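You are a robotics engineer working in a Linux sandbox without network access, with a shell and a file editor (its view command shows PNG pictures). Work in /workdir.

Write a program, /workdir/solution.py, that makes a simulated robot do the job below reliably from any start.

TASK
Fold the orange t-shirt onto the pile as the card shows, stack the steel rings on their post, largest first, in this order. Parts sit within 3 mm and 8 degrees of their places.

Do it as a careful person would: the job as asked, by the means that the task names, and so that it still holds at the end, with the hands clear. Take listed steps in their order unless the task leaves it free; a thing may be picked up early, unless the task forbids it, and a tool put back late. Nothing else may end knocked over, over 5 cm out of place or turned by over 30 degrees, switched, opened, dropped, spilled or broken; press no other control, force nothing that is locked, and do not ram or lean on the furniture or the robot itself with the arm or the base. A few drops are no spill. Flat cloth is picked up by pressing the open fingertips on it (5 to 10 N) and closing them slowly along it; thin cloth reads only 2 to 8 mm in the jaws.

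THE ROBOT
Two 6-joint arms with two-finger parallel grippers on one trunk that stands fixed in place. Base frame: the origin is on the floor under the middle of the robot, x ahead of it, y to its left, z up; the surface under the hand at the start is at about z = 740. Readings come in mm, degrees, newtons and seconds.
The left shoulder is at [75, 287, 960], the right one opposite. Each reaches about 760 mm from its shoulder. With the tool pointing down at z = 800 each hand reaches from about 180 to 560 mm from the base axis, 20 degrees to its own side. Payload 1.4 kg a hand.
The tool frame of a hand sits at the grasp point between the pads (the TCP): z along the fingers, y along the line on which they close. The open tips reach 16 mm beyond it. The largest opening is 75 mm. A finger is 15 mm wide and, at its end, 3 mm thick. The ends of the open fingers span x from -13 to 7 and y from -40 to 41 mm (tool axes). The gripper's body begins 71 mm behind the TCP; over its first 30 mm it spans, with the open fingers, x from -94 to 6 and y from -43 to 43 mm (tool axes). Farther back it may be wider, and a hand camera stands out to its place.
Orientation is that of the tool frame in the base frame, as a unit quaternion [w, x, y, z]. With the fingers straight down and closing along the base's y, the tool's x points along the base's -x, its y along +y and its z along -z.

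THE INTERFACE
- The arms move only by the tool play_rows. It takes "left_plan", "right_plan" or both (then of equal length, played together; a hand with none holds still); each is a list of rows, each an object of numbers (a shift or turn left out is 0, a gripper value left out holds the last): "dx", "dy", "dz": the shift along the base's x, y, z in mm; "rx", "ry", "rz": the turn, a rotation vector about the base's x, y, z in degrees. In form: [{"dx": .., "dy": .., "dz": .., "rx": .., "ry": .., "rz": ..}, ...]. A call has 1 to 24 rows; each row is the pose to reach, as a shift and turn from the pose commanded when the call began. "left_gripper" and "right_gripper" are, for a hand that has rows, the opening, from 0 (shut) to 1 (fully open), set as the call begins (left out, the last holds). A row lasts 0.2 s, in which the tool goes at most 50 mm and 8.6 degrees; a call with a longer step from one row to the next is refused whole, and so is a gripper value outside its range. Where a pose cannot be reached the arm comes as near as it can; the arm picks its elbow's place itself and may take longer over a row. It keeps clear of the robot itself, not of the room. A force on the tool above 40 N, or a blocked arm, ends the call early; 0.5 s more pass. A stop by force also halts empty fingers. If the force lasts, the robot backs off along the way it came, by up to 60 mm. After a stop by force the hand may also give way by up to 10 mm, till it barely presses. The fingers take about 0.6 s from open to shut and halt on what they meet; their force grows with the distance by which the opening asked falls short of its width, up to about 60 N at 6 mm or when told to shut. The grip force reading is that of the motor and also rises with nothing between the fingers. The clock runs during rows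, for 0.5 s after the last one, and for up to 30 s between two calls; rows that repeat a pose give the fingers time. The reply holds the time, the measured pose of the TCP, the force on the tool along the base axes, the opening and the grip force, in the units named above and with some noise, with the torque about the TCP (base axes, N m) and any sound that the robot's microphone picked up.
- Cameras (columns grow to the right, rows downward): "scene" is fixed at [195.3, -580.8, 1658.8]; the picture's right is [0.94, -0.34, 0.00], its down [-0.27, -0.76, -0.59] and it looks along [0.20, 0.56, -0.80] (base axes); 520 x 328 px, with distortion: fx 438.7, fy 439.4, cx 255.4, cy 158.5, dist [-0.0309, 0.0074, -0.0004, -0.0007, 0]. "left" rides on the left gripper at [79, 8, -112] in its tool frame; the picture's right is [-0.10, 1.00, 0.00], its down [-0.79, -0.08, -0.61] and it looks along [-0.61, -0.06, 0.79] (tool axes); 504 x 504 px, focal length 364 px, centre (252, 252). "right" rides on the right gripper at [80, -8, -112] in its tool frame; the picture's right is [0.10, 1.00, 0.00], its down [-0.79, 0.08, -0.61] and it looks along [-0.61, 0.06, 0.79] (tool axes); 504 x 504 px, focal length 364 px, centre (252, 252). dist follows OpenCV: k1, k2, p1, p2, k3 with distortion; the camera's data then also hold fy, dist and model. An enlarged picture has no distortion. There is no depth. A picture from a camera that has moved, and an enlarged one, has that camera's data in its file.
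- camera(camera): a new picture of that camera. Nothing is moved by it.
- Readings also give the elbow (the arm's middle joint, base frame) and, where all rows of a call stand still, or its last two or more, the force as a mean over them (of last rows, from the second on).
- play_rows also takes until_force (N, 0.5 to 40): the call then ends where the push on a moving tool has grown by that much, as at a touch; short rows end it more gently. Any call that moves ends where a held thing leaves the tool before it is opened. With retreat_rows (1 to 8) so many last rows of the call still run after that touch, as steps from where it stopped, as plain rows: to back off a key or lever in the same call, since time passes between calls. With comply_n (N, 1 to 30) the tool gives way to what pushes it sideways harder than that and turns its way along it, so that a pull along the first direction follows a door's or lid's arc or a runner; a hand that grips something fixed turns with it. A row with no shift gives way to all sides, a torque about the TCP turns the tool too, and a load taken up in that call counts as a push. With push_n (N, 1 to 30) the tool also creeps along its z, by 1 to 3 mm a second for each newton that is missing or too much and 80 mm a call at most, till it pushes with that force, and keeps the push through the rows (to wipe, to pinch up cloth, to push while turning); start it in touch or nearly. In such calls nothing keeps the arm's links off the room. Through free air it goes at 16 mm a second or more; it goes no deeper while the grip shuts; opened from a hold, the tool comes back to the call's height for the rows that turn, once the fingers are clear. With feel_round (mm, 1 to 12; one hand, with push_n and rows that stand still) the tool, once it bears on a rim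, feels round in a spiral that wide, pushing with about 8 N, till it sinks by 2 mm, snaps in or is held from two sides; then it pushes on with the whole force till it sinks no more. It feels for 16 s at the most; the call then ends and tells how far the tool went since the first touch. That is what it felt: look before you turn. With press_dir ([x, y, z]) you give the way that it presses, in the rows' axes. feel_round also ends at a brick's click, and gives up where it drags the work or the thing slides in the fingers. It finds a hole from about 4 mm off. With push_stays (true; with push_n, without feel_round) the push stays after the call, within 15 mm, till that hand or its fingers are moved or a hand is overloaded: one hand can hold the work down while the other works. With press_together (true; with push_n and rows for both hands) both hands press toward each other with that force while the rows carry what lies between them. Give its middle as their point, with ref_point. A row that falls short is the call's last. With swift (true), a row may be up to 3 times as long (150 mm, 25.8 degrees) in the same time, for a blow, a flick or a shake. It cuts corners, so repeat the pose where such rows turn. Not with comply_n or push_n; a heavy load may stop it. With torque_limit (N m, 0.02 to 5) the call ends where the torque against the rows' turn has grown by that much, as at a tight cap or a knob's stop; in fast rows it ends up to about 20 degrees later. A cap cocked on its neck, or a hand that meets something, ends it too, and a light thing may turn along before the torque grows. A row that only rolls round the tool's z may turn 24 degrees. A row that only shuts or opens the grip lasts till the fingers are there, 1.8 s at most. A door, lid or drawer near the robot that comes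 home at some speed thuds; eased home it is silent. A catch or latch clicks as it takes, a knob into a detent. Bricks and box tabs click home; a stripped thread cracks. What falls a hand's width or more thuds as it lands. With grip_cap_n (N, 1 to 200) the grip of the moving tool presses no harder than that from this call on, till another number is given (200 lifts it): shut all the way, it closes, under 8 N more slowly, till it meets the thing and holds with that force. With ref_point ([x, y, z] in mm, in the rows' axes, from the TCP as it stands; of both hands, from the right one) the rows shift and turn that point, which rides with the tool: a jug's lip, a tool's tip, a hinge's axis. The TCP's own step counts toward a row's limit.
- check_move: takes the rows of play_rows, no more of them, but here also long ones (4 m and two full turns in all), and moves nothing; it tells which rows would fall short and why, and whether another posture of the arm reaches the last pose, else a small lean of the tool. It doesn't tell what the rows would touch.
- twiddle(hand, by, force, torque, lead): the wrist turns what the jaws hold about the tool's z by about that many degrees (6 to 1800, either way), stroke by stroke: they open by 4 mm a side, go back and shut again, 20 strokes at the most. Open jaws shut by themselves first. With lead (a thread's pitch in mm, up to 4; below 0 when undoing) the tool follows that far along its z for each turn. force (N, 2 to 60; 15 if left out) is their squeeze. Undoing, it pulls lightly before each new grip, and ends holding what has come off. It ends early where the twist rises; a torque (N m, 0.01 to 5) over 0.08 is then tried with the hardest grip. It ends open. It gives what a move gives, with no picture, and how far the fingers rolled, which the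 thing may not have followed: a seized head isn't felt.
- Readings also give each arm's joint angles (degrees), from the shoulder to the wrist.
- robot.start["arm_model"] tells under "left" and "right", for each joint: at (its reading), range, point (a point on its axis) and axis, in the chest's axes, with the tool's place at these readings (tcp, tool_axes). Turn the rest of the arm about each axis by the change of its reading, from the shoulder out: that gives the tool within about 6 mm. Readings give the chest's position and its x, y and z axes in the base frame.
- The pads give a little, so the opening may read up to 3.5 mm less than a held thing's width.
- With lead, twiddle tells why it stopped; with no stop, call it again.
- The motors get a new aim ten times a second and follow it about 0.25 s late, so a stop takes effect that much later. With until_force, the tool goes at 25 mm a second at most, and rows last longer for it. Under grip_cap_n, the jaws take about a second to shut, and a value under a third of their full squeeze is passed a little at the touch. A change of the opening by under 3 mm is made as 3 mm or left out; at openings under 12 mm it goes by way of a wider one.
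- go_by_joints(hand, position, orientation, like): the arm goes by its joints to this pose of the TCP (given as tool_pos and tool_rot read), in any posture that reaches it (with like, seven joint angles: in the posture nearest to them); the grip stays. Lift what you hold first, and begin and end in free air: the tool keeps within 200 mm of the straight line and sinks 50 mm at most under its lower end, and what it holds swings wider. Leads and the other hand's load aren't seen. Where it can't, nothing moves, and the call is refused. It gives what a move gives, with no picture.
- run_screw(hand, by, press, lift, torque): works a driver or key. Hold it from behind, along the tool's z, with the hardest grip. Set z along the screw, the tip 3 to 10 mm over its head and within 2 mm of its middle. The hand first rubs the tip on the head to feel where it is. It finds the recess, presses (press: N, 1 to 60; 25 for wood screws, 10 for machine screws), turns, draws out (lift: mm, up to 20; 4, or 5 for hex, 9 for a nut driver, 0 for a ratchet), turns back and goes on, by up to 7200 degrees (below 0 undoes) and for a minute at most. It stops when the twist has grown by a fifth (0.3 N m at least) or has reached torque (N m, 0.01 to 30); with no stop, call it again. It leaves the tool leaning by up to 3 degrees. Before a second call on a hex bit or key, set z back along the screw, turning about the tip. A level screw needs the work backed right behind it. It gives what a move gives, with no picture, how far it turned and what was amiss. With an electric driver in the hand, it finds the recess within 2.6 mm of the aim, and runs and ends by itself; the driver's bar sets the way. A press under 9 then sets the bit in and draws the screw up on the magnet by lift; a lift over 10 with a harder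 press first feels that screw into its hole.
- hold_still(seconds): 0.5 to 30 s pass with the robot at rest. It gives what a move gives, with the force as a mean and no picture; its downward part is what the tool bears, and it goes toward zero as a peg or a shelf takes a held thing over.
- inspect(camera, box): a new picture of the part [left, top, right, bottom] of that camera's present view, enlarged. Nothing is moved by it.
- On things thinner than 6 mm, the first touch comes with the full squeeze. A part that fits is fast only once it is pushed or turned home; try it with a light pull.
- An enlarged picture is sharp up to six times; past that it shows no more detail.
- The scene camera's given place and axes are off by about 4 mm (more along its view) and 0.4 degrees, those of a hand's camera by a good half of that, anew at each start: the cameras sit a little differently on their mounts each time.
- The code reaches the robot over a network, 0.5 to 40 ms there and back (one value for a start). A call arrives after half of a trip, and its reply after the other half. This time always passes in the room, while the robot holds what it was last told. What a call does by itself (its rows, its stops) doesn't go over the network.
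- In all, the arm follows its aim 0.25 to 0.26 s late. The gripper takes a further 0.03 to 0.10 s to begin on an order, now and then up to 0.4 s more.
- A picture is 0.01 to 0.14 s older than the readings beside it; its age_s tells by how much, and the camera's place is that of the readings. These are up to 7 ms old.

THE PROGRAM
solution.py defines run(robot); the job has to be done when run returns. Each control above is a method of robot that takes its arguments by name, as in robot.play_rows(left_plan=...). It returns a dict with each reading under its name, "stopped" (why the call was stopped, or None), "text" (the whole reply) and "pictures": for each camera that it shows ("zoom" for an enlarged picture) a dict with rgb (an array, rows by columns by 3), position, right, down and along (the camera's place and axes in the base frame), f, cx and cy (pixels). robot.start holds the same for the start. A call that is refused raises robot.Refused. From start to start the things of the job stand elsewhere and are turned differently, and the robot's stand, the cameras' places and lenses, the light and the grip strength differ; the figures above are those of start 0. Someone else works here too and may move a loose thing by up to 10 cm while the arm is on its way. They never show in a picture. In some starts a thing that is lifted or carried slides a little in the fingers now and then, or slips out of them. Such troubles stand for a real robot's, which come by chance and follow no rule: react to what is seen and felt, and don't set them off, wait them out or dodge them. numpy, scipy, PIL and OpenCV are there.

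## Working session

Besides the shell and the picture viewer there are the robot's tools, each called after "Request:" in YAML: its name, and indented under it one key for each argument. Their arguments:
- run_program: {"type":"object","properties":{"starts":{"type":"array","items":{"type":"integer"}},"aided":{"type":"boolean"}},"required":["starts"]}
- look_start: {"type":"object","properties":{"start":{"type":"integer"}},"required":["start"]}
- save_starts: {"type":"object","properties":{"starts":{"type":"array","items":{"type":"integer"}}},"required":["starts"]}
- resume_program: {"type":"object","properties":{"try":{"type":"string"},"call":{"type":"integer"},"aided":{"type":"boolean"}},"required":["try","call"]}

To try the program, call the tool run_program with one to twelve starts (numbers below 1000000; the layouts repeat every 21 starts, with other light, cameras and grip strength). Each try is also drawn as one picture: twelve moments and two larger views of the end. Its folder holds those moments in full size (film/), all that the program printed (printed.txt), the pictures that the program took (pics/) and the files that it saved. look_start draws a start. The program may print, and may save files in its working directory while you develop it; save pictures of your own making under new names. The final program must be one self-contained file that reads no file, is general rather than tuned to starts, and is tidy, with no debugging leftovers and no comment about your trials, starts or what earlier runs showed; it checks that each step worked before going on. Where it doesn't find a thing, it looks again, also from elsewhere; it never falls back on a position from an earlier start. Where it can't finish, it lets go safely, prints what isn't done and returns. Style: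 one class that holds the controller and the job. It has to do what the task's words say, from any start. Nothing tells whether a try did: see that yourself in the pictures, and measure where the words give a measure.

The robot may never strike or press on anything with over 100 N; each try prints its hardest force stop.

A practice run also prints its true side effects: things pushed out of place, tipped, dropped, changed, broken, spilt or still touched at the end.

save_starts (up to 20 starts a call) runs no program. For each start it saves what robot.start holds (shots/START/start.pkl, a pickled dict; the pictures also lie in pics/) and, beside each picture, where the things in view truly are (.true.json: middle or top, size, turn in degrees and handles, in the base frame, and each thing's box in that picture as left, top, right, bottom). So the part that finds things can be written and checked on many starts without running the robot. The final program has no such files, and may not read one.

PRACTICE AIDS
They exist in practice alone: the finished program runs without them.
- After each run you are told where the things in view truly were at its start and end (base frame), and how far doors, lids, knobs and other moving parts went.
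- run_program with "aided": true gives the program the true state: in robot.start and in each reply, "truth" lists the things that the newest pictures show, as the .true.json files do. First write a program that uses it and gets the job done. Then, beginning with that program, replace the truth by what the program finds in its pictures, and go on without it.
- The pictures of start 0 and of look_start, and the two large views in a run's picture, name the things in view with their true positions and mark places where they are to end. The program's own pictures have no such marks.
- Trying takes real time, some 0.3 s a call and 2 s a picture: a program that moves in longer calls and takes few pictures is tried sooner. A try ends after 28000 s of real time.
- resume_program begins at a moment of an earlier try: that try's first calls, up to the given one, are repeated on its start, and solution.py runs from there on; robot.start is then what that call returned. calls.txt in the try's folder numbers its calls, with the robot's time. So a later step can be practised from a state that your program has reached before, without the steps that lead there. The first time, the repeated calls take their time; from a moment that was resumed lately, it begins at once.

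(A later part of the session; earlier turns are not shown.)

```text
truly, at the start (base frame, mm): orange t-shirt middle [410.0, 299.0, 742.0], its own corners (two of the hem, then the upper outer ends) [[194.0, 112.0, 742.0], [165.0, 444.0, 742.0], [502.0, 560.0, 743.0], [546.0, 57.0, 743.0]], the middle of its top edge [612.0, 316.0, 742.0], 100% lying open; large ballast ring middle [578.0, -138.0, 746.0], turned 79.0 degrees; medium ballast ring middle [623.0, 83.0, 746.0], turned -89.0 degrees; small ballast ring middle [494.0, -263.0, 746.0], turned -98.0 degrees; tiny ballast ring middle [567.0, -254.0, 746.0], turned -172.0 degrees; probe box middle [230.0, -360.0, 755.0], turned -87.0 degrees; brown carton left bottom flap middle [250.0, -560.0, 748.0], turned to 0.0 degrees (shut 90.0, open 0.0); gauge block box middle [320.0, -360.0, 754.0], turned -94.0 degrees; brown carton left wall middle [335.0, -560.0, 748.0], turned to 2.0 degrees (shut 90.0, open 0.0); brown carton front bottom flap middle [246.0, -595.0, 742.0], turned to 0.0 degrees (shut 90.0, open 0.0); brown carton middle [335.0, -595.0, 742.0], turned -90.0 degrees; load cell box middle [410.0, -360.0, 760.0], turned -85.0 degrees; brown carton left top flap middle [420.0, -560.0, 748.0], turned to 0.0 degrees (shut 90.0, open 0.0); brown carton front top flap middle [424.0, -595.0, 742.0], turned to 0.0 degrees (shut 90.0, open 0.0); address label middle [560.0, -380.0, 815.0], turned -90.0 degrees; brown carton back bottom flap middle [246.0, -745.0, 751.0], turned to 0.0 degrees (shut 90.0, open 0.0)
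truly, at the end (base frame, mm): orange t-shirt middle [285.0, -152.0, 801.0], its own corners (two of the hem, then the upper outer ends) [[374.0, -112.0, 787.0], [357.0, -202.0, 792.0], [313.0, -104.0, 791.0], [320.0, -170.0, 802.0]], the middle of its top edge [349.0, -139.0, 818.0], 22% lying open; large ballast ring middle [578.0, -138.0, 746.0], turned 79.0 degrees; medium ballast ring middle [623.0, 83.0, 746.0], turned -89.0 degrees; small ballast ring middle [494.0, -263.0, 746.0], turned -98.0 degrees; tiny ballast ring middle [567.0, -254.0, 746.0], turned -172.0 degrees; probe box middle [230.0, -360.0, 755.0], turned -87.0 degrees; gauge block box middle [320.0, -360.0, 754.0], turned -94.0 degrees; load cell box middle [410.0, -360.0, 760.0], turned -85.0 degrees; folded orange t-shirt middle [296.0, -151.0, 771.0], turned -90.0 degrees; folded orange t-shirt middle [307.0, -148.0, 750.0], turned -93.0 degrees; brown carton left bottom flap middle [250.0, -560.0, 748.0], turned to 0.0 degrees (shut 90.0, open 0.0); brown carton left wall middle [335.0, -560.0, 748.0], turned to 2.0 degrees (shut 90.0, open 0.0); address label middle [560.0, -380.0, 815.0], turned -90.0 degrees; brown carton front bottom flap middle [246.0, -595.0, 742.0], turned to 0.0 degrees (shut 90.0, open 0.0); brown carton left top flap middle [420.0, -560.0, 748.0], turned to 0.0 degrees (shut 90.0, open 0.0); brown carton middle [335.0, -595.0, 742.0], turned -90.0 degrees
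truly, parts that move: brown carton left bottom flap turns from 90 (shut) to 0 (open) degrees: 0 at the start, 0 to 0 on the way, 0 at the end; brown carton left wall turns from 90 (shut) to 0 (open) degrees: 2 at the start, 2 to 2 on the way, 2 at the end; brown carton front bottom flap turns from 90 (shut) to 0 (open) degrees: 0 at the start, 0 to 0 on the way, 0 at the end; brown carton left top flap turns from 90 (shut) to 0 (open) degrees: 0 at the start, 0 to 0 on the way, 0 at the end; brown carton front top flap turns from 90 (shut) to 0 (open) degrees: 0 at the start, 0 to 0 on the way, 0 at the end; brown carton back bottom flap turns from 90 (shut) to 0 (open) degrees: 0 at the start, 0 to 0 on the way, 0 at the end; brown carton back top flap turns from 90 (shut) to 0 (open) degrees: 0 at the start, 0 to 0 on the way, 0 at the end; brown carton back wall turns from 90 (shut) to 0 (open) degrees: 178 at the start, 178 to 178 on the way, 178 at the end

start 1165: the program ran to its end; ended at 211 s after 135 calls; force stops 1, the hardest at 44 N; side effects: dummy tee is still touched; picture: runs/025_start1165/film.png
truly, at the start (base frame, mm): orange t-shirt middle [420.0, 280.0, 742.0], its own corners (two of the hem, then the upper outer ends) [[200.0, 98.0, 742.0], [178.0, 431.0, 742.0], [518.0, 539.0, 743.0], [551.0, 35.0, 743.0]], the middle of its top edge [622.0, 293.0, 742.0], 100% lying open; large ballast ring middle [503.0, -189.0, 746.0], turned -78.0 degrees; medium ballast ring middle [591.0, -197.0, 746.0], turned -132.0 degrees; small ballast ring middle [607.0, -20.0, 746.0], turned -10.0 degrees; tiny ballast ring middle [414.0, 36.0, 746.0], turned 160.0 degrees; probe box middle [230.0, -360.0, 755.0], turned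 -87.0 degrees; gauge block box middle [320.0, -360.0, 754.0], turned -94.0 degrees; brown carton left bottom flap middle [250.0, -560.0, 748.0], turned to 0.0 degrees (shut 90.0, open 0.0); brown carton left wall middle [335.0, -560.0, 748.0], turned to 2.0 degrees (shut 90.0, open 0.0); brown carton front bottom flap middle [246.0, -595.0, 742.0], turned to 0.0 degrees (shut 90.0, open 0.0); load cell box middle [410.0, -360.0, 760.0], turned -85.0 degrees; brown carton middle [335.0, -595.0, 742.0], turned -90.0 degrees; brown carton left top flap middle [420.0, -560.0, 748.0], turned to 0.0 degrees (shut 90.0, open 0.0); brown carton front top flap middle [424.0, -595.0, 742.0], turned to 0.0 degrees (shut 90.0, open 0.0); address label middle [560.0, -380.0, 815.0], turned -90.0 degrees; brown carton back bottom flap middle [246.0, -745.0, 751.0], turned to 0.0 degrees (shut 90.0, open 0.0)
truly, at the end (base frame, mm): orange t-shirt middle [193.0, -137.0, 795.0], its own corners (two of the hem, then the upper outer ends) [[146.0, -148.0, 866.0], [210.0, -323.0, 811.0], [188.0, -40.0, 765.0], [209.0, -46.0, 794.0]], the middle of its top edge [166.0, 8.0, 749.0], 21% lying open; large ballast ring middle [503.0, -189.0, 746.0], turned -78.0 degrees; medium ballast ring middle [591.0, -197.0, 746.0], turned -132.0 degrees; small ballast ring middle [607.0, -20.0, 746.0], turned -10.0 degrees; tiny ballast ring middle [414.0, 36.0, 746.0], turned 160.0 degrees; probe box middle [230.0, -360.0, 755.0], turned -87.0 degrees; gauge block box middle [320.0, -360.0, 754.0], turned -94.0 degrees; load cell box middle [410.0, -360.0, 760.0], turned -85.0 degrees; folded orange t-shirt middle [285.0, -148.0, 771.0], turned -90.0 degrees; folded orange t-shirt middle [295.0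, -144.0, 750.0], turned -92.0 degrees; brown carton left bottom flap middle [250.0, -560.0, 748.0], turned to 0.0 degrees (shut 90.0, open 0.0); brown carton left wall middle [335.0, -560.0, 748.0], turned to 2.0 degrees (shut 90.0, open 0.0); address label middle [560.0, -380.0, 815.0], turned -90.0 degrees; brown carton front bottom flap middle [246.0, -595.0, 742.0], turned to 0.0 degrees (shut 90.0, open 0.0); brown carton left top flap middle [420.0, -560.0, 748.0], turned to 0.0 degrees (shut 90.0, open 0.0); brown carton middle [335.0, -595.0, 742.0], turned -90.0 degrees
truly, parts that move: brown carton left bottom flap turns from 90 (shut) to 0 (open) degrees: 0 at the start, 0 to 0 on the way, 0 at the end; brown carton left wall turns from 90 (shut) to 0 (open) degrees: 2 at the start, 2 to 2 on the way, 2 at the end; brown carton front bottom flap turns from 90 (shut) to 0 (open) degrees: 0 at the start, 0 to 0 on the way, 0 at the end; brown carton left top flap turns from 90 (shut) to 0 (open) degrees: 0 at the start, 0 to 0 on the way, 0 at the end; brown carton front top flap turns from 90 (shut) to 0 (open) degrees: 0 at the start, 0 to 0 on the way, 0 at the end; brown carton back bottom flap turns from 90 (shut) to 0 (open) degrees: 0 at the start, 0 to 0 on the way, 0 at the end; brown carton back wall turns from 90 (shut) to 0 (open) degrees: 178 at the start, 178 to 178 on the way, 178 at the end

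start 1188: the program ran to its end; ended at 220 s after 144 calls; force stops 0; side effects: none; picture: runs/025_start1188/film.png
truly, at the start (base frame, mm): orange t-shirt middle [418.0, 310.0, 742.0], its own corners (two of the hem, then the upper outer ends) [[199.0, 127.0, 742.0], [175.0, 460.0, 742.0], [514.0, 571.0, 743.0], [551.0, 67.0, 743.0]], the middle of its top edge [620.0, 325.0, 742.0], 100% lying open; large ballast ring middle [514.0, -241.0, 746.0], turned -34.0 degrees; medium ballast ring middle [600.0, -14.0, 746.0], turned 71.0 degrees; small ballast ring middle [494.0, -150.0, 746.0], turned 54.0 degrees; tiny ballast ring middle [592.0, -126.0, 746.0], turned 91.0 degrees; probe box middle [230.0, -360.0, 755.0], turned -87.0 degrees; brown carton left bottom flap middle [250.0, -560.0, 748.0], turned to 0.0 degrees (shut 90.0, open 0.0); gauge block box middle [320.0, -360.0, 754.0], turned -94.0 degrees; brown carton left wall middle [335.0, -560.0, 748.0], turned to 2.0 degrees (shut 90.0, open 0.0); brown carton front bottom flap middle [246.0, -595.0, 742.0], turned to 0.0 degrees (shut 90.0, open 0.0); load cell box middle [410.0, -360.0, 760.0], turned -85.0 degrees; brown carton middle [335.0, -595.0, 742.0], turned -90.0 degrees; folded orange t-shirt middle [284.0, -126.0, 771.0], turned -90.0 degrees; brown carton left top flap middle [420.0, -560.0, 748.0], turned to 0.0 degrees (shut 90.0, open 0.0); folded orange t-shirt middle [294.0, -123.0, 750.0], turned -92.0 degrees; brown carton front top flap middle [424.0, -595.0, 742.0], turned to 0.0 degrees (shut 90.0, open 0.0)
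truly, at the end (base frame, mm): orange t-shirt middle [265.0, -91.0, 801.0], its own corners (two of the hem, then the upper outer ends) [[374.0, -93.0, 805.0], [361.0, -162.0, 801.0], [301.0, -65.0, 807.0], [257.0, -44.0, 828.0]], the middle of its top edge [286.0, -43.0, 814.0], 24% lying open; large ballast ring middle [514.0, -241.0, 746.0], turned -34.0 degrees; medium ballast ring middle [600.0, -14.0, 746.0], turned 71.0 degrees; small ballast ring middle [494.0, -150.0, 746.0], turned 54.0 degrees; tiny ballast ring middle [592.0, -126.0, 746.0], turned 91.0 degrees; probe box middle [230.0, -360.0, 755.0], turned -87.0 degrees; gauge block box middle [320.0, -360.0, 754.0], turned -94.0 degrees; load cell box middle [410.0, -360.0, 760.0], turned -85.0 degrees; folded orange t-shirt middle [284.0, -126.0, 771.0], turned -90.0 degrees; folded orange t-shirt middle [294.0, -123.0, 750.0], turned -92.0 degrees; brown carton left bottom flap middle [250.0, -560.0, 748.0], turned to 0.0 degrees (shut 90.0, open 0.0); brown carton left wall middle [335.0, -560.0, 748.0], turned to 2.0 degrees (shut 90.0, open 0.0); address label middle [560.0, -380.0, 815.0], turned -90.0 degrees; brown carton front bottom flap middle [246.0, -595.0, 742.0], turned to 0.0 degrees (shut 90.0, open 0.0); brown carton left top flap middle [420.0, -560.0, 748.0], turned to 0.0 degrees (shut 90.0, open 0.0); brown carton middle [335.0, -595.0, 742.0], turned -90.0 degrees
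truly, parts that move: brown carton left bottom flap turns from 90 (shut) to 0 (open) degrees: 0 at the start, 0 to 0 on the way, 0 at the end; brown carton left wall turns from 90 (shut) to 0 (open) degrees: 2 at the start, 2 to 2 on the way, 2 at the end; brown carton front bottom flap turns from 90 (shut) to 0 (open) degrees: 0 at the start, 0 to 0 on the way, 0 at the end; brown carton left top flap turns from 90 (shut) to 0 (open) degrees: 0 at the start, 0 to 0 on the way, 0 at the end; brown carton front top flap turns from 90 (shut) to 0 (open) degrees: 0 at the start, 0 to 0 on the way, 0 at the end; brown carton back bottom flap turns from 90 (shut) to 0 (open) degrees: 0 at the start, 0 to 0 on the way, 0 at the end; brown carton back wall turns from 90 (shut) to 0 (open) degrees: 178 at the start, 178 to 178 on the way, 178 at the end; brown carton back top flap turns from 90 (shut) to 0 (open) degrees: 0 at the start, 0 to 0 on the way, 0 at the end

start 1211: the program ran to its end; ended at 232 s after 145 calls; force stops 11, the hardest at 56 N; side effects: none; picture: runs/025_start1211/film.png
truly, at the start (base frame, mm): orange t-shirt middle [409.0, 222.0, 742.0], its own corners (two of the hem, then the upper outer ends) [[189.0, 40.0, 742.0], [167.0, 373.0, 742.0], [507.0, 481.0, 743.0], [540.0, -23.0, 743.0]], the middle of its top edge [611.0, 235.0, 742.0], 100% lying open; large ballast ring middle [552.0, -105.0, 746.0], turned 111.0 degrees; medium ballast ring middle [530.0, -307.0, 746.0], turned 14.0 degrees; small ballast ring middle [604.0, -298.0, 746.0], turned 34.0 degrees; tiny ballast ring middle [606.0, -206.0, 746.0], turned -111.0 degrees; probe box middle [230.0, -410.0, 755.0], turned -87.0 degrees; gauge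 block box middle [320.0, -410.0, 754.0], turned -94.0 degrees; brown carton left bottom flap middle [250.0, -610.0, 748.0], turned to 0.0 degrees (shut 90.0, open 0.0); brown carton left wall middle [335.0, -610.0, 748.0], turned to 2.0 degrees (shut 90.0, open 0.0); brown carton front bottom flap middle [246.0, -645.0, 742.0], turned to 0.0 degrees (shut 90.0, open 0.0); load cell box middle [410.0, -410.0, 760.0], turned -85.0 degrees; brown carton middle [335.0, -645.0, 742.0], turned -90.0 degrees; brown carton left top flap middle [420.0, -610.0, 748.0], turned to 0.0 degrees (shut 90.0, open 0.0); brown carton front top flap middle [424.0, -645.0, 742.0], turned to 0.0 degrees (shut 90.0, open 0.0); folded orange t-shirt middle [290.0, -202.0, 771.0], turned -89.0 degrees; folded orange t-shirt middle [300.0, -198.0, 750.0], turned -92.0 degrees
truly, at the end (base frame, mm): orange t-shirt middle [261.0, -175.0, 790.0], its own corners (two of the hem, then the upper outer ends) [[235.0, 1.0, 750.0], [274.0, -71.0, 753.0], [313.0, -240.0, 783.0], [278.0, -249.0, 790.0]], the middle of its top edge [384.0, -208.0, 795.0], 30% lying open; large ballast ring middle [552.0, -105.0, 746.0], turned 111.0 degrees; medium ballast ring middle [530.0, -307.0, 746.0], turned 14.0 degrees; small ballast ring middle [604.0, -298.0, 746.0], turned 34.0 degrees; tiny ballast ring middle [606.0, -206.0, 746.0], turned -111.0 degrees; probe box middle [230.0, -410.0, 755.0], turned -87.0 degrees; gauge block box middle [320.0, -410.0, 754.0], turned -94.0 degrees; folded orange t-shirt middle [290.0, -202.0, 771.0], turned -89.0 degrees; folded orange t-shirt middle [300.0, -198.0, 750.0], turned -92.0 degrees; load cell box middle [410.0, -410.0, 760.0], turned -85.0 degrees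; address label middle [560.0, -430.0, 815.0], turned -90.0 degrees; brown carton left bottom flap middle [250.0, -610.0, 748.0], turned to 0.0 degrees (shut 90.0, open 0.0); brown carton left wall middle [335.0, -610.0, 748.0], turned to 2.0 degrees (shut 90.0, open 0.0); brown carton left top flap middle [420.0, -610.0, 748.0], turned to 0.0 degrees (shut 90.0, open 0.0); label feeder middle [586.0, -430.0, 777.0], turned -90.0 degrees; brown carton front bottom flap middle [246.0, -645.0, 742.0], turned to 0.0 degrees (shut 90.0, open 0.0)
truly, parts that move: brown carton left bottom flap turns from 90 (shut) to 0 (open) degrees: 0 at the start, 0 to 0 on the way, 0 at the end; brown carton left wall turns from 90 (shut) to 0 (open) degrees: 2 at the start, 2 to 2 on the way, 2 at the end; brown carton front bottom flap turns from 90 (shut) to 0 (open) degrees: 0 at the start, 0 to 0 on the way, 0 at the end; brown carton left top flap turns from 90 (shut) to 0 (open) degrees: 0 at the start, 0 to 0 on the way, 0 at the end; brown carton front top flap turns from 90 (shut) to 0 (open) degrees: 0 at the start, 0 to 0 on the way, 0 at the end; brown carton back bottom flap turns from 90 (shut) to 0 (open) degrees: 0 at the start, 0 to 0 on the way, 0 at the end

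start 1236: the program ran to its end; ended at 228 s after 128 calls; force stops 1, the hardest at 40 N; side effects: none; picture: runs/025_start1236/film.png
truly, at the start (base frame, mm): orange t-shirt middle [429.0, 319.0, 742.0], its own corners (two of the hem, then the upper outer ends) [[205.0, 143.0, 742.0], [190.0, 476.0, 742.0], [533.0, 577.0, 743.0], [555.0, 72.0, 743.0]], the middle of its top edge [632.0, 328.0, 742.0], 100% lying open; large ballast ring middle [500.0, -172.0, 746.0], turned -149.0 degrees; medium ballast ring middle [581.0, -50.0, 746.0], turned 150.0 degrees; small ballast ring middle [587.0, -274.0, 746.0], turned 142.0 degrees; tiny ballast ring middle [490.0, 4.0, 746.0], turned -142.0 degrees; brown carton left bottom flap middle [250.0, -560.0, 748.0], turned to 0.0 degrees (shut 90.0, open 0.0); probe box middle [230.0, -360.0, 755.0], turned -87.0 degrees; brown carton left wall middle [335.0, -560.0, 748.0], turned to 2.0 degrees (shut 90.0, open 0.0); gauge block box middle [320.0, -360.0, 754.0], turned -94.0 degrees; brown carton front bottom flap middle [246.0, -595.0, 742.0], turned to 0.0 degrees (shut 90.0, open 0.0); brown carton middle [335.0, -595.0, 742.0], turned -90.0 degrees; load cell box middle [410.0, -360.0, 760.0], turned -85.0 degrees; brown carton left top flap middle [420.0, -560.0, 748.0], turned to 0.0 degrees (shut 90.0, open 0.0); brown carton front top flap middle [424.0, -595.0, 742.0], turned to 0.0 degrees (shut 90.0, open 0.0); folded orange t-shirt middle [295.0, -117.0, 771.0], turned -96.0 degrees; folded orange t-shirt middle [305.0, -120.0, 750.0], turned -99.0 degrees
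truly, at the end (base frame, mm): orange t-shirt middle [290.0, 327.0, 765.0], its own corners (two of the hem, then the upper outer ends) [[375.0, 428.0, 753.0], [311.0, 289.0, 752.0], [296.0, 294.0, 807.0], [246.0, 284.0, 774.0]], the middle of its top edge [215.0, 332.0, 758.0], 21% lying open; large ballast ring middle [500.0, -172.0, 746.0], turned -149.0 degrees; medium ballast ring middle [581.0, -50.0, 746.0], turned 150.0 degrees; small ballast ring middle [587.0, -274.0, 746.0], turned 142.0 degrees; tiny ballast ring middle [490.0, 4.0, 746.0], turned -142.0 degrees; probe box middle [230.0, -360.0, 755.0], turned -87.0 degrees; gauge block box middle [320.0, -360.0, 754.0], turned -94.0 degrees; load cell box middle [410.0, -360.0, 760.0], turned -85.0 degrees; folded orange t-shirt middle [295.0, -117.0, 771.0], turned -96.0 degrees; folded orange t-shirt middle [305.0, -120.0, 750.0], turned -99.0 degrees; brown carton left bottom flap middle [250.0, -560.0, 748.0], turned to 0.0 degrees (shut 90.0, open 0.0); brown carton left wall middle [335.0, -560.0, 748.0], turned to 2.0 degrees (shut 90.0, open 0.0); address label middle [560.0, -380.0, 815.0], turned -90.0 degrees; brown carton front bottom flap middle [246.0, -595.0, 742.0], turned to 0.0 degrees (shut 90.0, open 0.0); brown carton left top flap middle [420.0, -560.0, 748.0], turned to 0.0 degrees (shut 90.0, open 0.0); brown carton middle [335.0, -595.0, 742.0], turned -90.0 degrees
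truly, parts that move: brown carton left bottom flap turns from 90 (shut) to 0 (open) degrees: 0 at the start, 0 to 0 on the way, 0 at the end; brown carton left wall turns from 90 (shut) to 0 (open) degrees: 2 at the start, 2 to 2 on the way, 2 at the end; brown carton front bottom flap turns from 90 (shut) to 0 (open) degrees: 0 at the start, 0 to 0 on the way, 0 at the end; brown carton left top flap turns from 90 (shut) to 0 (open) degrees: 0 at the start, 0 to 0 on the way, 0 at the end; brown carton front top flap turns from 90 (shut) to 0 (open) degrees: 0 at the start, 0 to 0 on the way, 0 at the end; brown carton back bottom flap turns from 90 (shut) to 0 (open) degrees: 0 at the start, 0 to 0 on the way, 0 at the end; brown carton back top flap turns from 90 (shut) to 0 (open) degrees: 0 at the start, 0 to 0 on the way, 0 at the end

start 1258: the program ran to its end; ended at 213 s after 132 calls; force stops 0; side effects: none; picture: runs/025_start1258/film.png
truly, at the start (base frame, mm): orange t-shirt middle [415.0, 208.0, 742.0], its own corners (two of the hem, then the upper outer ends) [[191.0, 32.0, 742.0], [177.0, 365.0, 742.0], [519.0, 465.0, 743.0], [540.0, -39.0, 743.0]], the middle of its top edge [618.0, 217.0, 742.0], 100% lying open; large ballast ring middle [540.0, -295.0, 746.0], turned -19.0 degrees; medium ballast ring middle [658.0, -5.0, 746.0], turned -61.0 degrees; small ballast ring middle [620.0, -196.0, 746.0], turned 16.0 degrees; tiny ballast ring middle [490.0, -411.0, 746.0], turned -135.0 degrees; folded orange t-shirt middle [305.0, -254.0, 771.0], turned -84.0 degrees; folded orange t-shirt middle [317.0, -246.0, 750.0], turned -86.0 degrees; gauge block box middle [320.0, -460.0, 754.0], turned -94.0 degrees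; probe box middle [230.0, -460.0, 755.0], turned -87.0 degrees; load cell box middle [410.0, -460.0, 760.0], turned -85.0 degrees; address label middle [560.0, -480.0, 815.0], turned -90.0 degrees; label feeder middle [586.0, -480.0, 777.0], turned -90.0 degrees
truly, at the end (base frame, mm): orange t-shirt middle [307.0, -263.0, 801.0], its own corners (two of the hem, then the upper outer ends) [[404.0, -208.0, 813.0], [416.0, -295.0, 796.0], [330.0, -216.0, 799.0], [325.0, -293.0, 803.0]], the middle of its top edge [374.0, -256.0, 809.0], 22% lying open; large ballast ring middle [540.0, -295.0, 746.0], turned -19.0 degrees; medium ballast ring middle [658.0, -5.0, 746.0], turned -61.0 degrees; small ballast ring middle [620.0, -196.0, 746.0], turned 16.0 degrees; tiny ballast ring middle [490.0, -411.0, 746.0], turned -135.0 degrees; folded orange t-shirt middle [305.0, -254.0, 771.0], turned -84.0 degrees; folded orange t-shirt middle [317.0, -246.0, 750.0], turned -86.0 degrees; probe box middle [230.0, -460.0, 755.0], turned -87.0 degrees; gauge block box middle [320.0, -460.0, 754.0], turned -94.0 degrees; load cell box middle [410.0, -460.0, 760.0], turned -85.0 degrees; address label middle [560.0, -480.0, 815.0], turned -90.0 degrees; brown carton left bottom flap middle [250.0, -660.0, 748.0], turned to 0.0 degrees (shut 90.0, open 0.0); brown carton left wall middle [335.0, -660.0, 748.0], turned to 2.0 degrees (shut 90.0, open 0.0); label feeder middle [586.0, -480.0, 777.0], turned -90.0 degrees; brown carton left top flap middle [420.0, -660.0, 748.0], turned to 0.0 degrees (shut 90.0, open 0.0); brown carton front bottom flap middle [246.0, -695.0, 742.0], turned to 0.0 degrees (shut 90.0, open 0.0)
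truly, parts that move: brown carton left bottom flap turns from 90 (shut) to 0 (open) degrees: 0 at the start, 0 to 0 on the way, 0 at the end; brown carton front bottom flap turns from 90 (shut) to 0 (open) degrees: 0 at the start, 0 to 0 on the way, 0 at the end; brown carton left wall turns from 90 (shut) to 0 (open) degrees: 2 at the start, 2 to 2 on the way, 2 at the end; brown carton left top flap turns from 90 (shut) to 0 (open) degrees: 0 at the start, 0 to 0 on the way, 0 at the end; brown carton back bottom flap turns from 90 (shut) to 0 (open) degrees: 0 at the start, 0 to 0 on the way, 0 at the end; brown carton front top flap turns from 90 (shut) to 0 (open) degrees: 0 at the start, 0 to 0 on the way, 0 at the end
```

```bash
cd /workdir && ls && wc -l src/*.py dev/*.py && cat src/00_head.py src/10_motion.py
```

```text
__pycache__
an1.py
an2.py
an3.py
an4.py
an5.py
an6.py
an7.py
an8.py
an9.py
cal_l.pkl
dev
ed.py
f1a.py
f1b.py
fake.py
fk.py
grid.py
hemstat.py
ik1.py
ik2.py
ik3.py
ik4.py
lib.py
mk.sh
mkc.sh
mont.py
pics
reach.py
reach2.py
runs
shots
solution.py
src
src_019
src_020
src_022
start0
t1.py
t2.py
t3.py
t5.py
t6.py
t7.py
tab.py
tab2.py
v1.py
v2.py
v3.py
widths.py
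    95 src/00_head.py
   249 src/10_motion.py
   104 src/20_sight.py
    94 src/30_cloth_sight.py
   266 src/35_fold.py
   344 src/40_rings.py
    38 dev/base.py
    81 dev/c.py
    13 dev/c1.py
    22 dev/e1.py
    29 dev/e2.py
    27 dev/e3.py
    52 dev/e4.py
   122 dev/e5.py
    24 dev/e6.py
     8 dev/e7.py
    14 dev/e8.py
    25 dev/e9.py
    22 dev/f1.py
    19 dev/k1.py
    96 dev/lib.py
    77 dev/mot.py
    24 dev/p1.py
    47 dev/r1.py
    32 dev/r2.py
    39 dev/vis.py
    49 dev/x.py
    77 dev/y.py
  2089 total
"""Folds the t-shirt onto the pile, then stacks the rings on their post."""
import cv2
import numpy as np
from scipy.optimize import least_squares
from scipy.spatial.transform import Rotation

HANDS = ('left', 'right')
SIDE = {'left': 1, 'right': -1}
JOINTS = [0, 1, 3, 4, 5, 6]
ROW = ('dx', 'dy', 'dz', 'rx', 'ry', 'rz')
TABLE = 740.0
OPEN = 75.0
TIP = np.array([-3.0, 0.0, 16.0])
TCP = FREE = np.zeros(3)
UP = np.array([0.0, 0.0, 1.0])
STIFFNESS = np.array([1400, 1400, 1400, 170, 170, 170])
SLIDING = 0.4
EVEN = (1.0, 1.0, 2.0)
LEVEL = (2.5, 0.6, 2.0)

HALF_SHIRT = np.array([[0, 0], [0, 166.5], [265, 166.5], [249, 205], [343, 257], [411, 144],
                       [438, 68], [450, 54], [440, 36], [435, 18], [434, 0]])
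SHIRT = np.vstack([HALF_SHIRT, (HALF_SHIRT * [1, -1])[-2:0:-1]])
LENGTH, CUFF = 450.0, np.array([296.0, 231.0])
STRIP, GRIP_IN = np.array([440.0, 180.0]), 25.0
BOX = np.array([[-0.5, -0.5], [-0.5, 0.5], [0.5, 0.5], [0.5, -0.5]])
PILE, PILE_TOP = np.array([229.0, 189.0]), TABLE + 42

RINGS = (58.0, 49.0, 40.0, 31.0)
HOLE, THICK = 12.0, 12.0
PLATE, PLATE_TOP, POST = 63.6, TABLE + 8, 63.5
TALL, CARRY = TABLE + 80, TABLE + 120
LEANS = (0, 14, 22, 30, 38, 46, 52)
CLOSE_UP = (85, 0, 420, 335)


def vec(*values):
    return np.array(values, float)


def unit(v):
    return np.asarray(v, float) / np.linalg.norm(v)


def turn(degrees):
    """Rotation matrix of a rotation vector given in degrees."""
    return cv2.Rodrigues(np.radians(np.asarray(degrees, float)))[0]


def turn_of(matrix):
    return np.degrees(Rotation.from_matrix(matrix).as_rotvec())


def attitude(yaw, tilt=0.0, pitch=0.0):
    """Tool pointing down, pitched about its closing line, tilted along it, then yawed."""
    return turn([0, 0, yaw]) @ turn([tilt, 0, 0]) @ turn([0, -pitch, 0]) @ np.diag([-1.0, 1, -1])


def heading(v):
    return np.degrees(np.arctan2(v[1], v[0]))


def flat(v):
    return vec(v[0], v[1], 0)


def apart(a, b):
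    """Distance as seen from above."""
    return np.linalg.norm(a[..., :2] - b[..., :2], axis=-1)


class Unfinished(Exception):
    pass


class Job:
    def __init__(self, robot):
        self.robot = robot
        self.state = dict(robot.start)
        chest = vec(*robot.start['chest position'])
        self.arms = {}
        for hand in HANDS:
            m = robot.start['arm_model'][hand]
            self.arms[hand] = dict(
                at=np.array(m['at'])[JOINTS], range=np.array(m['range'], float)[JOINTS],
                points=np.array(m['point'])[JOINTS] + chest,
                axes=np.array([unit(m['axis'][i]) for i in JOINTS]), tcp=m['tcp'] + chest,
                rot=Rotation.from_matrix(np.array(m['tool_axes']).T).as_matrix())
        self.sent = {hand: self.joints(hand) for hand in HANDS}
        self.goal = {hand: self.joints(hand) for hand in HANDS}
        self.lag = {hand: vec(0.38, 1.1, 0.55, 1.0, 0.85, 0.85) for hand in HANDS}
        self.load = {hand: FREE for hand in HANDS}
        self.loose, self.missed = [], []
        self.bend = 35
        self.skew = self.shirt = self.pile = self.plate = self.post = None

    # ------------------------------------------------------------------- arms

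    def call(self, name, **arguments):
        reply = getattr(self.robot, name)(**arguments)
        self.state.update(reply)
        return reply

    def joints(self, hand):
        """The joint readings, made to agree with the steadier reading of the tool's place."""
        q = np.array(self.state[hand + '_joint angles'], float)[JOINTS]
        tcp, _, points, axes = self.chain(hand, q)
        jac = np.radians(np.cross(axes, tcp - points).T)
        return q + np.linalg.solve(jac.T @ jac + np.eye(6), jac.T @ (self.state[hand + '_tool_pos'] - tcp))

    def opening(self, hand):
        return self.state[hand + '_opening']

    def chain(self, hand, q):
        """TCP, tool axes, and a point on and the direction of every joint axis."""
        arm = self.arms[hand]
        rot, shift, points, axes = np.eye(3), np.zeros(3), [], []
        for point, axis, angle in zip(arm['points'], arm['axes'], q - arm['at']):
            points.append(rot @ point + shift)
            axes.append(rot @ axis)
            step = turn(axis * angle)
            shift = shift + rot @ (point - step @ point)
            rot = rot @ step
        return rot @ arm['tcp'] + shift, rot @ arm['rot'], np.array(points), np.array(axes)

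    def pose(self, hand, q=None, point=TIP):
        tcp, rot = self.chain(hand, self.joints(hand) if q is None else q)[:2]
        return tcp + rot @ point, rot

    def aim(self, hand, point=TIP):
        return self.pose(hand, self.goal[hand], point)

    def bearing(self, hand, place):
        return heading(place - self.arms[hand]['points'][0])

    def solve(self, hand, place, rot, q, point=TIP, give=EVEN):
        """Joints that put a point of the tool at a place, as nearly in the attitude as they can.

        give weighs a miss about the tool's x, y and z."""
        low, high = (self.arms[hand]['range'] + [3, -3]).T
        low[2], low[4], high[4] = self.bend, 18, 162
        q = np.clip(q, low, high)
        weight = 12 * np.array(give)[:, None] * rot.T
        for _ in range(60):
            tcp, now, points, axes = self.chain(hand, q)
            at = tcp + now @ point
            miss = np.r_[place - at, weight @ cv2.Rodrigues(rot @ now.T)[0].ravel()]
            jac = np.vstack([np.cross(axes, at - points).T, weight @ axes.T])
            free = np.ones(6, bool)
            for _ in range(3):
                j = jac * free
                step = np.degrees(np.linalg.solve(j.T @ j + 4 * np.eye(6), j.T @ miss))
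                stuck = ((q <= low) & (step < 0)) | ((q >= high) & (step > 0))
                if not stuck.any():
                    break
                free &= ~stuck
            size = np.abs(step).max()
            q = np.clip(q + step * min(1, 12 / max(size, 1e-9)), low, high)
            if size < 0.01:
                break
        return q

    def reach(self, hand, place, rot, point=TIP, give=EVEN):
        """Joints for a pose, sought from the arm's plain posture."""
        bearing = self.bearing(hand, place)
        roll = (heading(rot[:, 1]) - 90 - bearing + 180) % 360 - 180
        seed = vec(-SIDE[hand] * bearing, 30, 85, 60, 90, SIDE[hand] * np.clip(roll, -110, 110))
        return self.solve(hand, place, rot, seed, point, give)

    def can_reach(self, hand, place, rot, bend=36):
        """Whether the hand gets to a pose with its elbow still bent by this much."""
        q = self.reach(hand, place, rot)
        at, now = self.pose(hand, q)
        return q[2] > bend and max(np.linalg.norm(at - place), np.linalg.norm(turn_of(now @ rot.T))) < 1

    @staticmethod
    def friction(q):
        """How far each joint's command must lead for it to move down, and up."""
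        lift = max(q[1], -10)
        return (-vec(0.35, 0.65 + 0.024 * lift, 1.0, 1.05, 0.85, 0.9),
                vec(0.35, 0.9 + 0.008 * lift, 0.75, 1.05, 0.85, 0.9))

    def sag(self, hand, q, force):
        """How far each soft joint's command must lead for the fingertips to push with a force."""
        tcp, rot, points, axes = self.chain(hand, q)
        return np.cross(axes, tcp + rot @ TIP - points) @ force / STIFFNESS

    def shift(self, hand, start, end):
        """The row that takes the tool from one set of joints to another."""
        (a, ra), (b, rb) = self.chain(hand, start)[:2], self.chain(hand, end)[:2]
        return np.r_[b - a, turn_of(rb @ ra.T)]

    def split(self, start, end):
        """Joint commands from one to another, for each hand, in steps that a row can take."""
        moves = [self.shift(hand, start[hand], end[hand]) for hand in end]
        if all(np.linalg.norm(m[:3]) < 49 and np.linalg.norm(m[3:]) < 8.4 for m in moves):
            return [end]
        middle = {hand: (start[hand] + end[hand]) / 2 for hand in end}
        return self.split(start, middle) + self.split(middle, end)

    def send(self, rows, width=None):
        """Plays joint commands, a list for each hand. False if the call was stopped."""
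        steps = [self.sent]
        for step in zip(*rows.values()):
            steps += self.split(steps[-1], dict(zip(rows, step)))
        grips = {} if width is None else {
            hand + '_gripper': float(np.clip(width / OPEN, 0, 1)) for hand in rows}
        for first in range(1, len(steps), 24):
            part = steps[first:first + 24]
            plans = {hand + '_plan': [dict(zip(ROW, map(float, self.shift(hand, self.sent[hand], step[hand]))))
                                      for step in part] for hand in rows}
            reply = self.call('play_rows', **plans, **grips)
            self.sent = dict(self.sent, **part[-1])
            if reply['stopped'] or 'hand out of reach' in reply['text']:
                for hand in rows:
                    q = self.goal[hand] = self.joints(hand)
                    self.load[hand] = FREE
                    self.sent[hand] = q if reply['stopped'] else q + np.clip(self.sent[hand] - q, *self.friction(q))
                return False
        return True

    def drive(self, goals, width=None, hold=0, force=FREE):
        """Moves through joint goals, leading each joint by its friction and by its share of a force."""
        rows = {}
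        for hand, way in goals.items():
            q = self.joints(hand)
            lead, rows[hand] = self.sent[hand] - q - self.sag(hand, q, self.load[hand]), []
            low, high = (self.arms[hand]['range'] + [0.3, -0.3]).T
            for goal in way:
                lead = np.clip(lead + 8 * (goal - q), *self.friction(goal))
                rows[hand].append(np.clip(goal + lead + self.sag(hand, goal, force), low, high))
                q = goal
            rows[hand] += rows[hand][-1:] * hold
            self.goal[hand], self.load[hand] = way[-1], force
        return self.send(rows, width)

    def follow(self, paths, width=None, hold=0, point=TIP, give=EVEN, force=FREE):
        """Takes a point of each tool through its list of poses, one to a row."""
        goals = {}
        for hand, poses in paths.items():
            q, goals[hand] = self.goal[hand], []
            for place, rot in poses:
                q = self.solve(hand, place, rot, q, point, give)
                goals[hand].append(q)
        return self.drive(goals, width, hold, force)

    def move(self, targets, width=None, pace=40, point=TIP, **options):
        """Straight to a pose for each hand; an attitude of None keeps the present one."""
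        ends = {}
        for hand, (place, rot) in targets.items():
            start, now = self.aim(hand, point)
            ends[hand] = start, now, place - start, turn_of((now if rot is None else rot) @ now.T)
        n = int(np.ceil(max(max(np.linalg.norm(way) / pace, np.linalg.norm(swing) / 7.5, 1)
                            for _, _, way, swing in ends.values())))
        paths = {hand: [(start + way * k / n, turn(swing * k / n) @ now) for k in range(1, n + 1)]
                 for hand, (start, now, way, swing) in ends.items()}
        return self.follow(paths, width, point=point, **options)

    def move_by(self, hands, way, width=None, **options):
        return self.move({hand: (self.aim(hand)[0] + way, None) for hand in hands}, width, **options)

    def travel(self, targets, width=None, hold=0, point=TIP, give=EVEN):
        """Goes through free air by the joints, never sinking below the lower end of the way."""
        ends = {hand: (self.goal[hand], self.reach(hand, place, rot, point, give))
                for hand, (place, rot) in targets.items()}
        n = int(np.ceil(max(max(np.linalg.norm(self.shift(hand, a, b)[:3]) / 40,
                                np.abs(b - a).max() / 7, 1) for hand, (a, b) in ends.items())))
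        goals = {hand: [] for hand in ends}
        for hand, (start, end) in ends.items():
            low, high = self.pose(hand, start)[0][2], self.pose(hand, end)[0][2]
            for k in range(1, n):
                q = start + (end - start) * k / n
                at, now = self.pose(hand, q)
                at[2] = low + (high - low) * k / n
                goals[hand].append(self.solve(hand, at, now, q))
            goals[hand].append(end)
        self.drive(goals, width, hold)
        astray = [hand for hand, (_, end) in ends.items()
                  if np.linalg.norm(self.shift(hand, self.joints(hand), end)[:3]) > 12]
        for hand in astray:
            self.sent[hand] = self.sent[hand] - self.goal[hand] + self.joints(hand)
        return not astray or self.drive({hand: [ends[hand][1]] for hand in astray}, width, hold)

    def alight(self, hands):
        """Backs off and comes down to the goal again.

        Each joint then arrives from the same side every time, and stops short by a known lag."""
        rows, sides = {}, {}
        for hand in hands:
            goal, (place, rot) = self.goal[hand], self.aim(hand)
            up = self.solve(hand, place + 28 * UP, rot, goal) - goal
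            sides[hand] = np.where(up < -0.01, -1, 1)
            back = sides[hand] * np.maximum(np.abs(up), (2, 6.3, 5, 5, 4.2, 4.2))
            rows[hand] = [goal - sides[hand] * self.lag[hand] + back * k / 3 for k in (3, 3, 2, 1, 0, 0)]
        done = self.send(rows)
        for hand in hands:
            seen = sides[hand] * (self.joints(hand) - self.sent[hand])
            self.lag[hand] += 0.7 * np.clip(seen - self.lag[hand], -0.8, 0.8) * done
        return done

    def miss(self, hand):
        """How far the fingertips are from their goal."""
        return self.pose(hand)[0] - self.aim(hand)[0]

    def settle(self, hands, within=2.0, tries=2):
        """Corrects, in free air, what the soft joints have left of the last move."""
        for _ in range(tries):
            off = [hand for hand in hands if np.linalg.norm(self.miss(hand)) > within]
            if not off or not self.alight(off):
                break

    def nudge(self, hand, way, pace=5):
        """Goes on from where the tool has got to, with the joints' lag left as it is."""
        q, (place, rot) = self.joints(hand), self.pose(hand)
        n = int(np.ceil(np.linalg.norm(way) / pace + 1e-6))
        goals = [self.solve(hand, place + way * min(k / n, 1), rot, q) for k in range(1, n + 2)]
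        self.goal[hand] = goals[-1]
        return self.send({hand: [self.sent[hand] + goal - q for goal in goals]})

    def grip(self, hands, width, rows=1):
        return self.send({hand: [self.sent[hand]] * rows for hand in hands}, width)

    def park(self, hand):
        place = vec(270, 330 * SIDE[hand], 960)
        if np.linalg.norm(self.aim(hand)[0] - place) > 20:
            self.travel({hand: (place, attitude(0))})

    def at_level(self, hand, place):
        """A place, raised or lowered to where the fingertips are."""
        return flat(place) + self.pose(hand)[0][2] * UP

    def touch_down(self, targets, force, give=EVEN):
        """Lowers the fingertips onto a surface about here, till they bear on it with about this force."""
        self.follow({hand: [(place + height * UP, rot) for height in (20, 12, 6)]
                     for hand, (place, rot) in targets.items()}, give=give)
        for _ in range(7):
            self.follow({hand: [(self.at_level(hand, place) - depth * UP, rot) for depth in (1, 3)]
                         for hand, (place, rot) in targets.items()}, hold=1, give=give, force=-force * UP)
            yields = {hand: (apart(place, self.arms[hand]['points'][0]) / 283) ** 2
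                      for hand, (place, _) in targets.items()}
            targets = {hand: target for hand, target in targets.items()
                       if 3 - self.miss(hand)[2] > 0.45 * (3 + force * yields[hand])}
            if not targets:
                break
```

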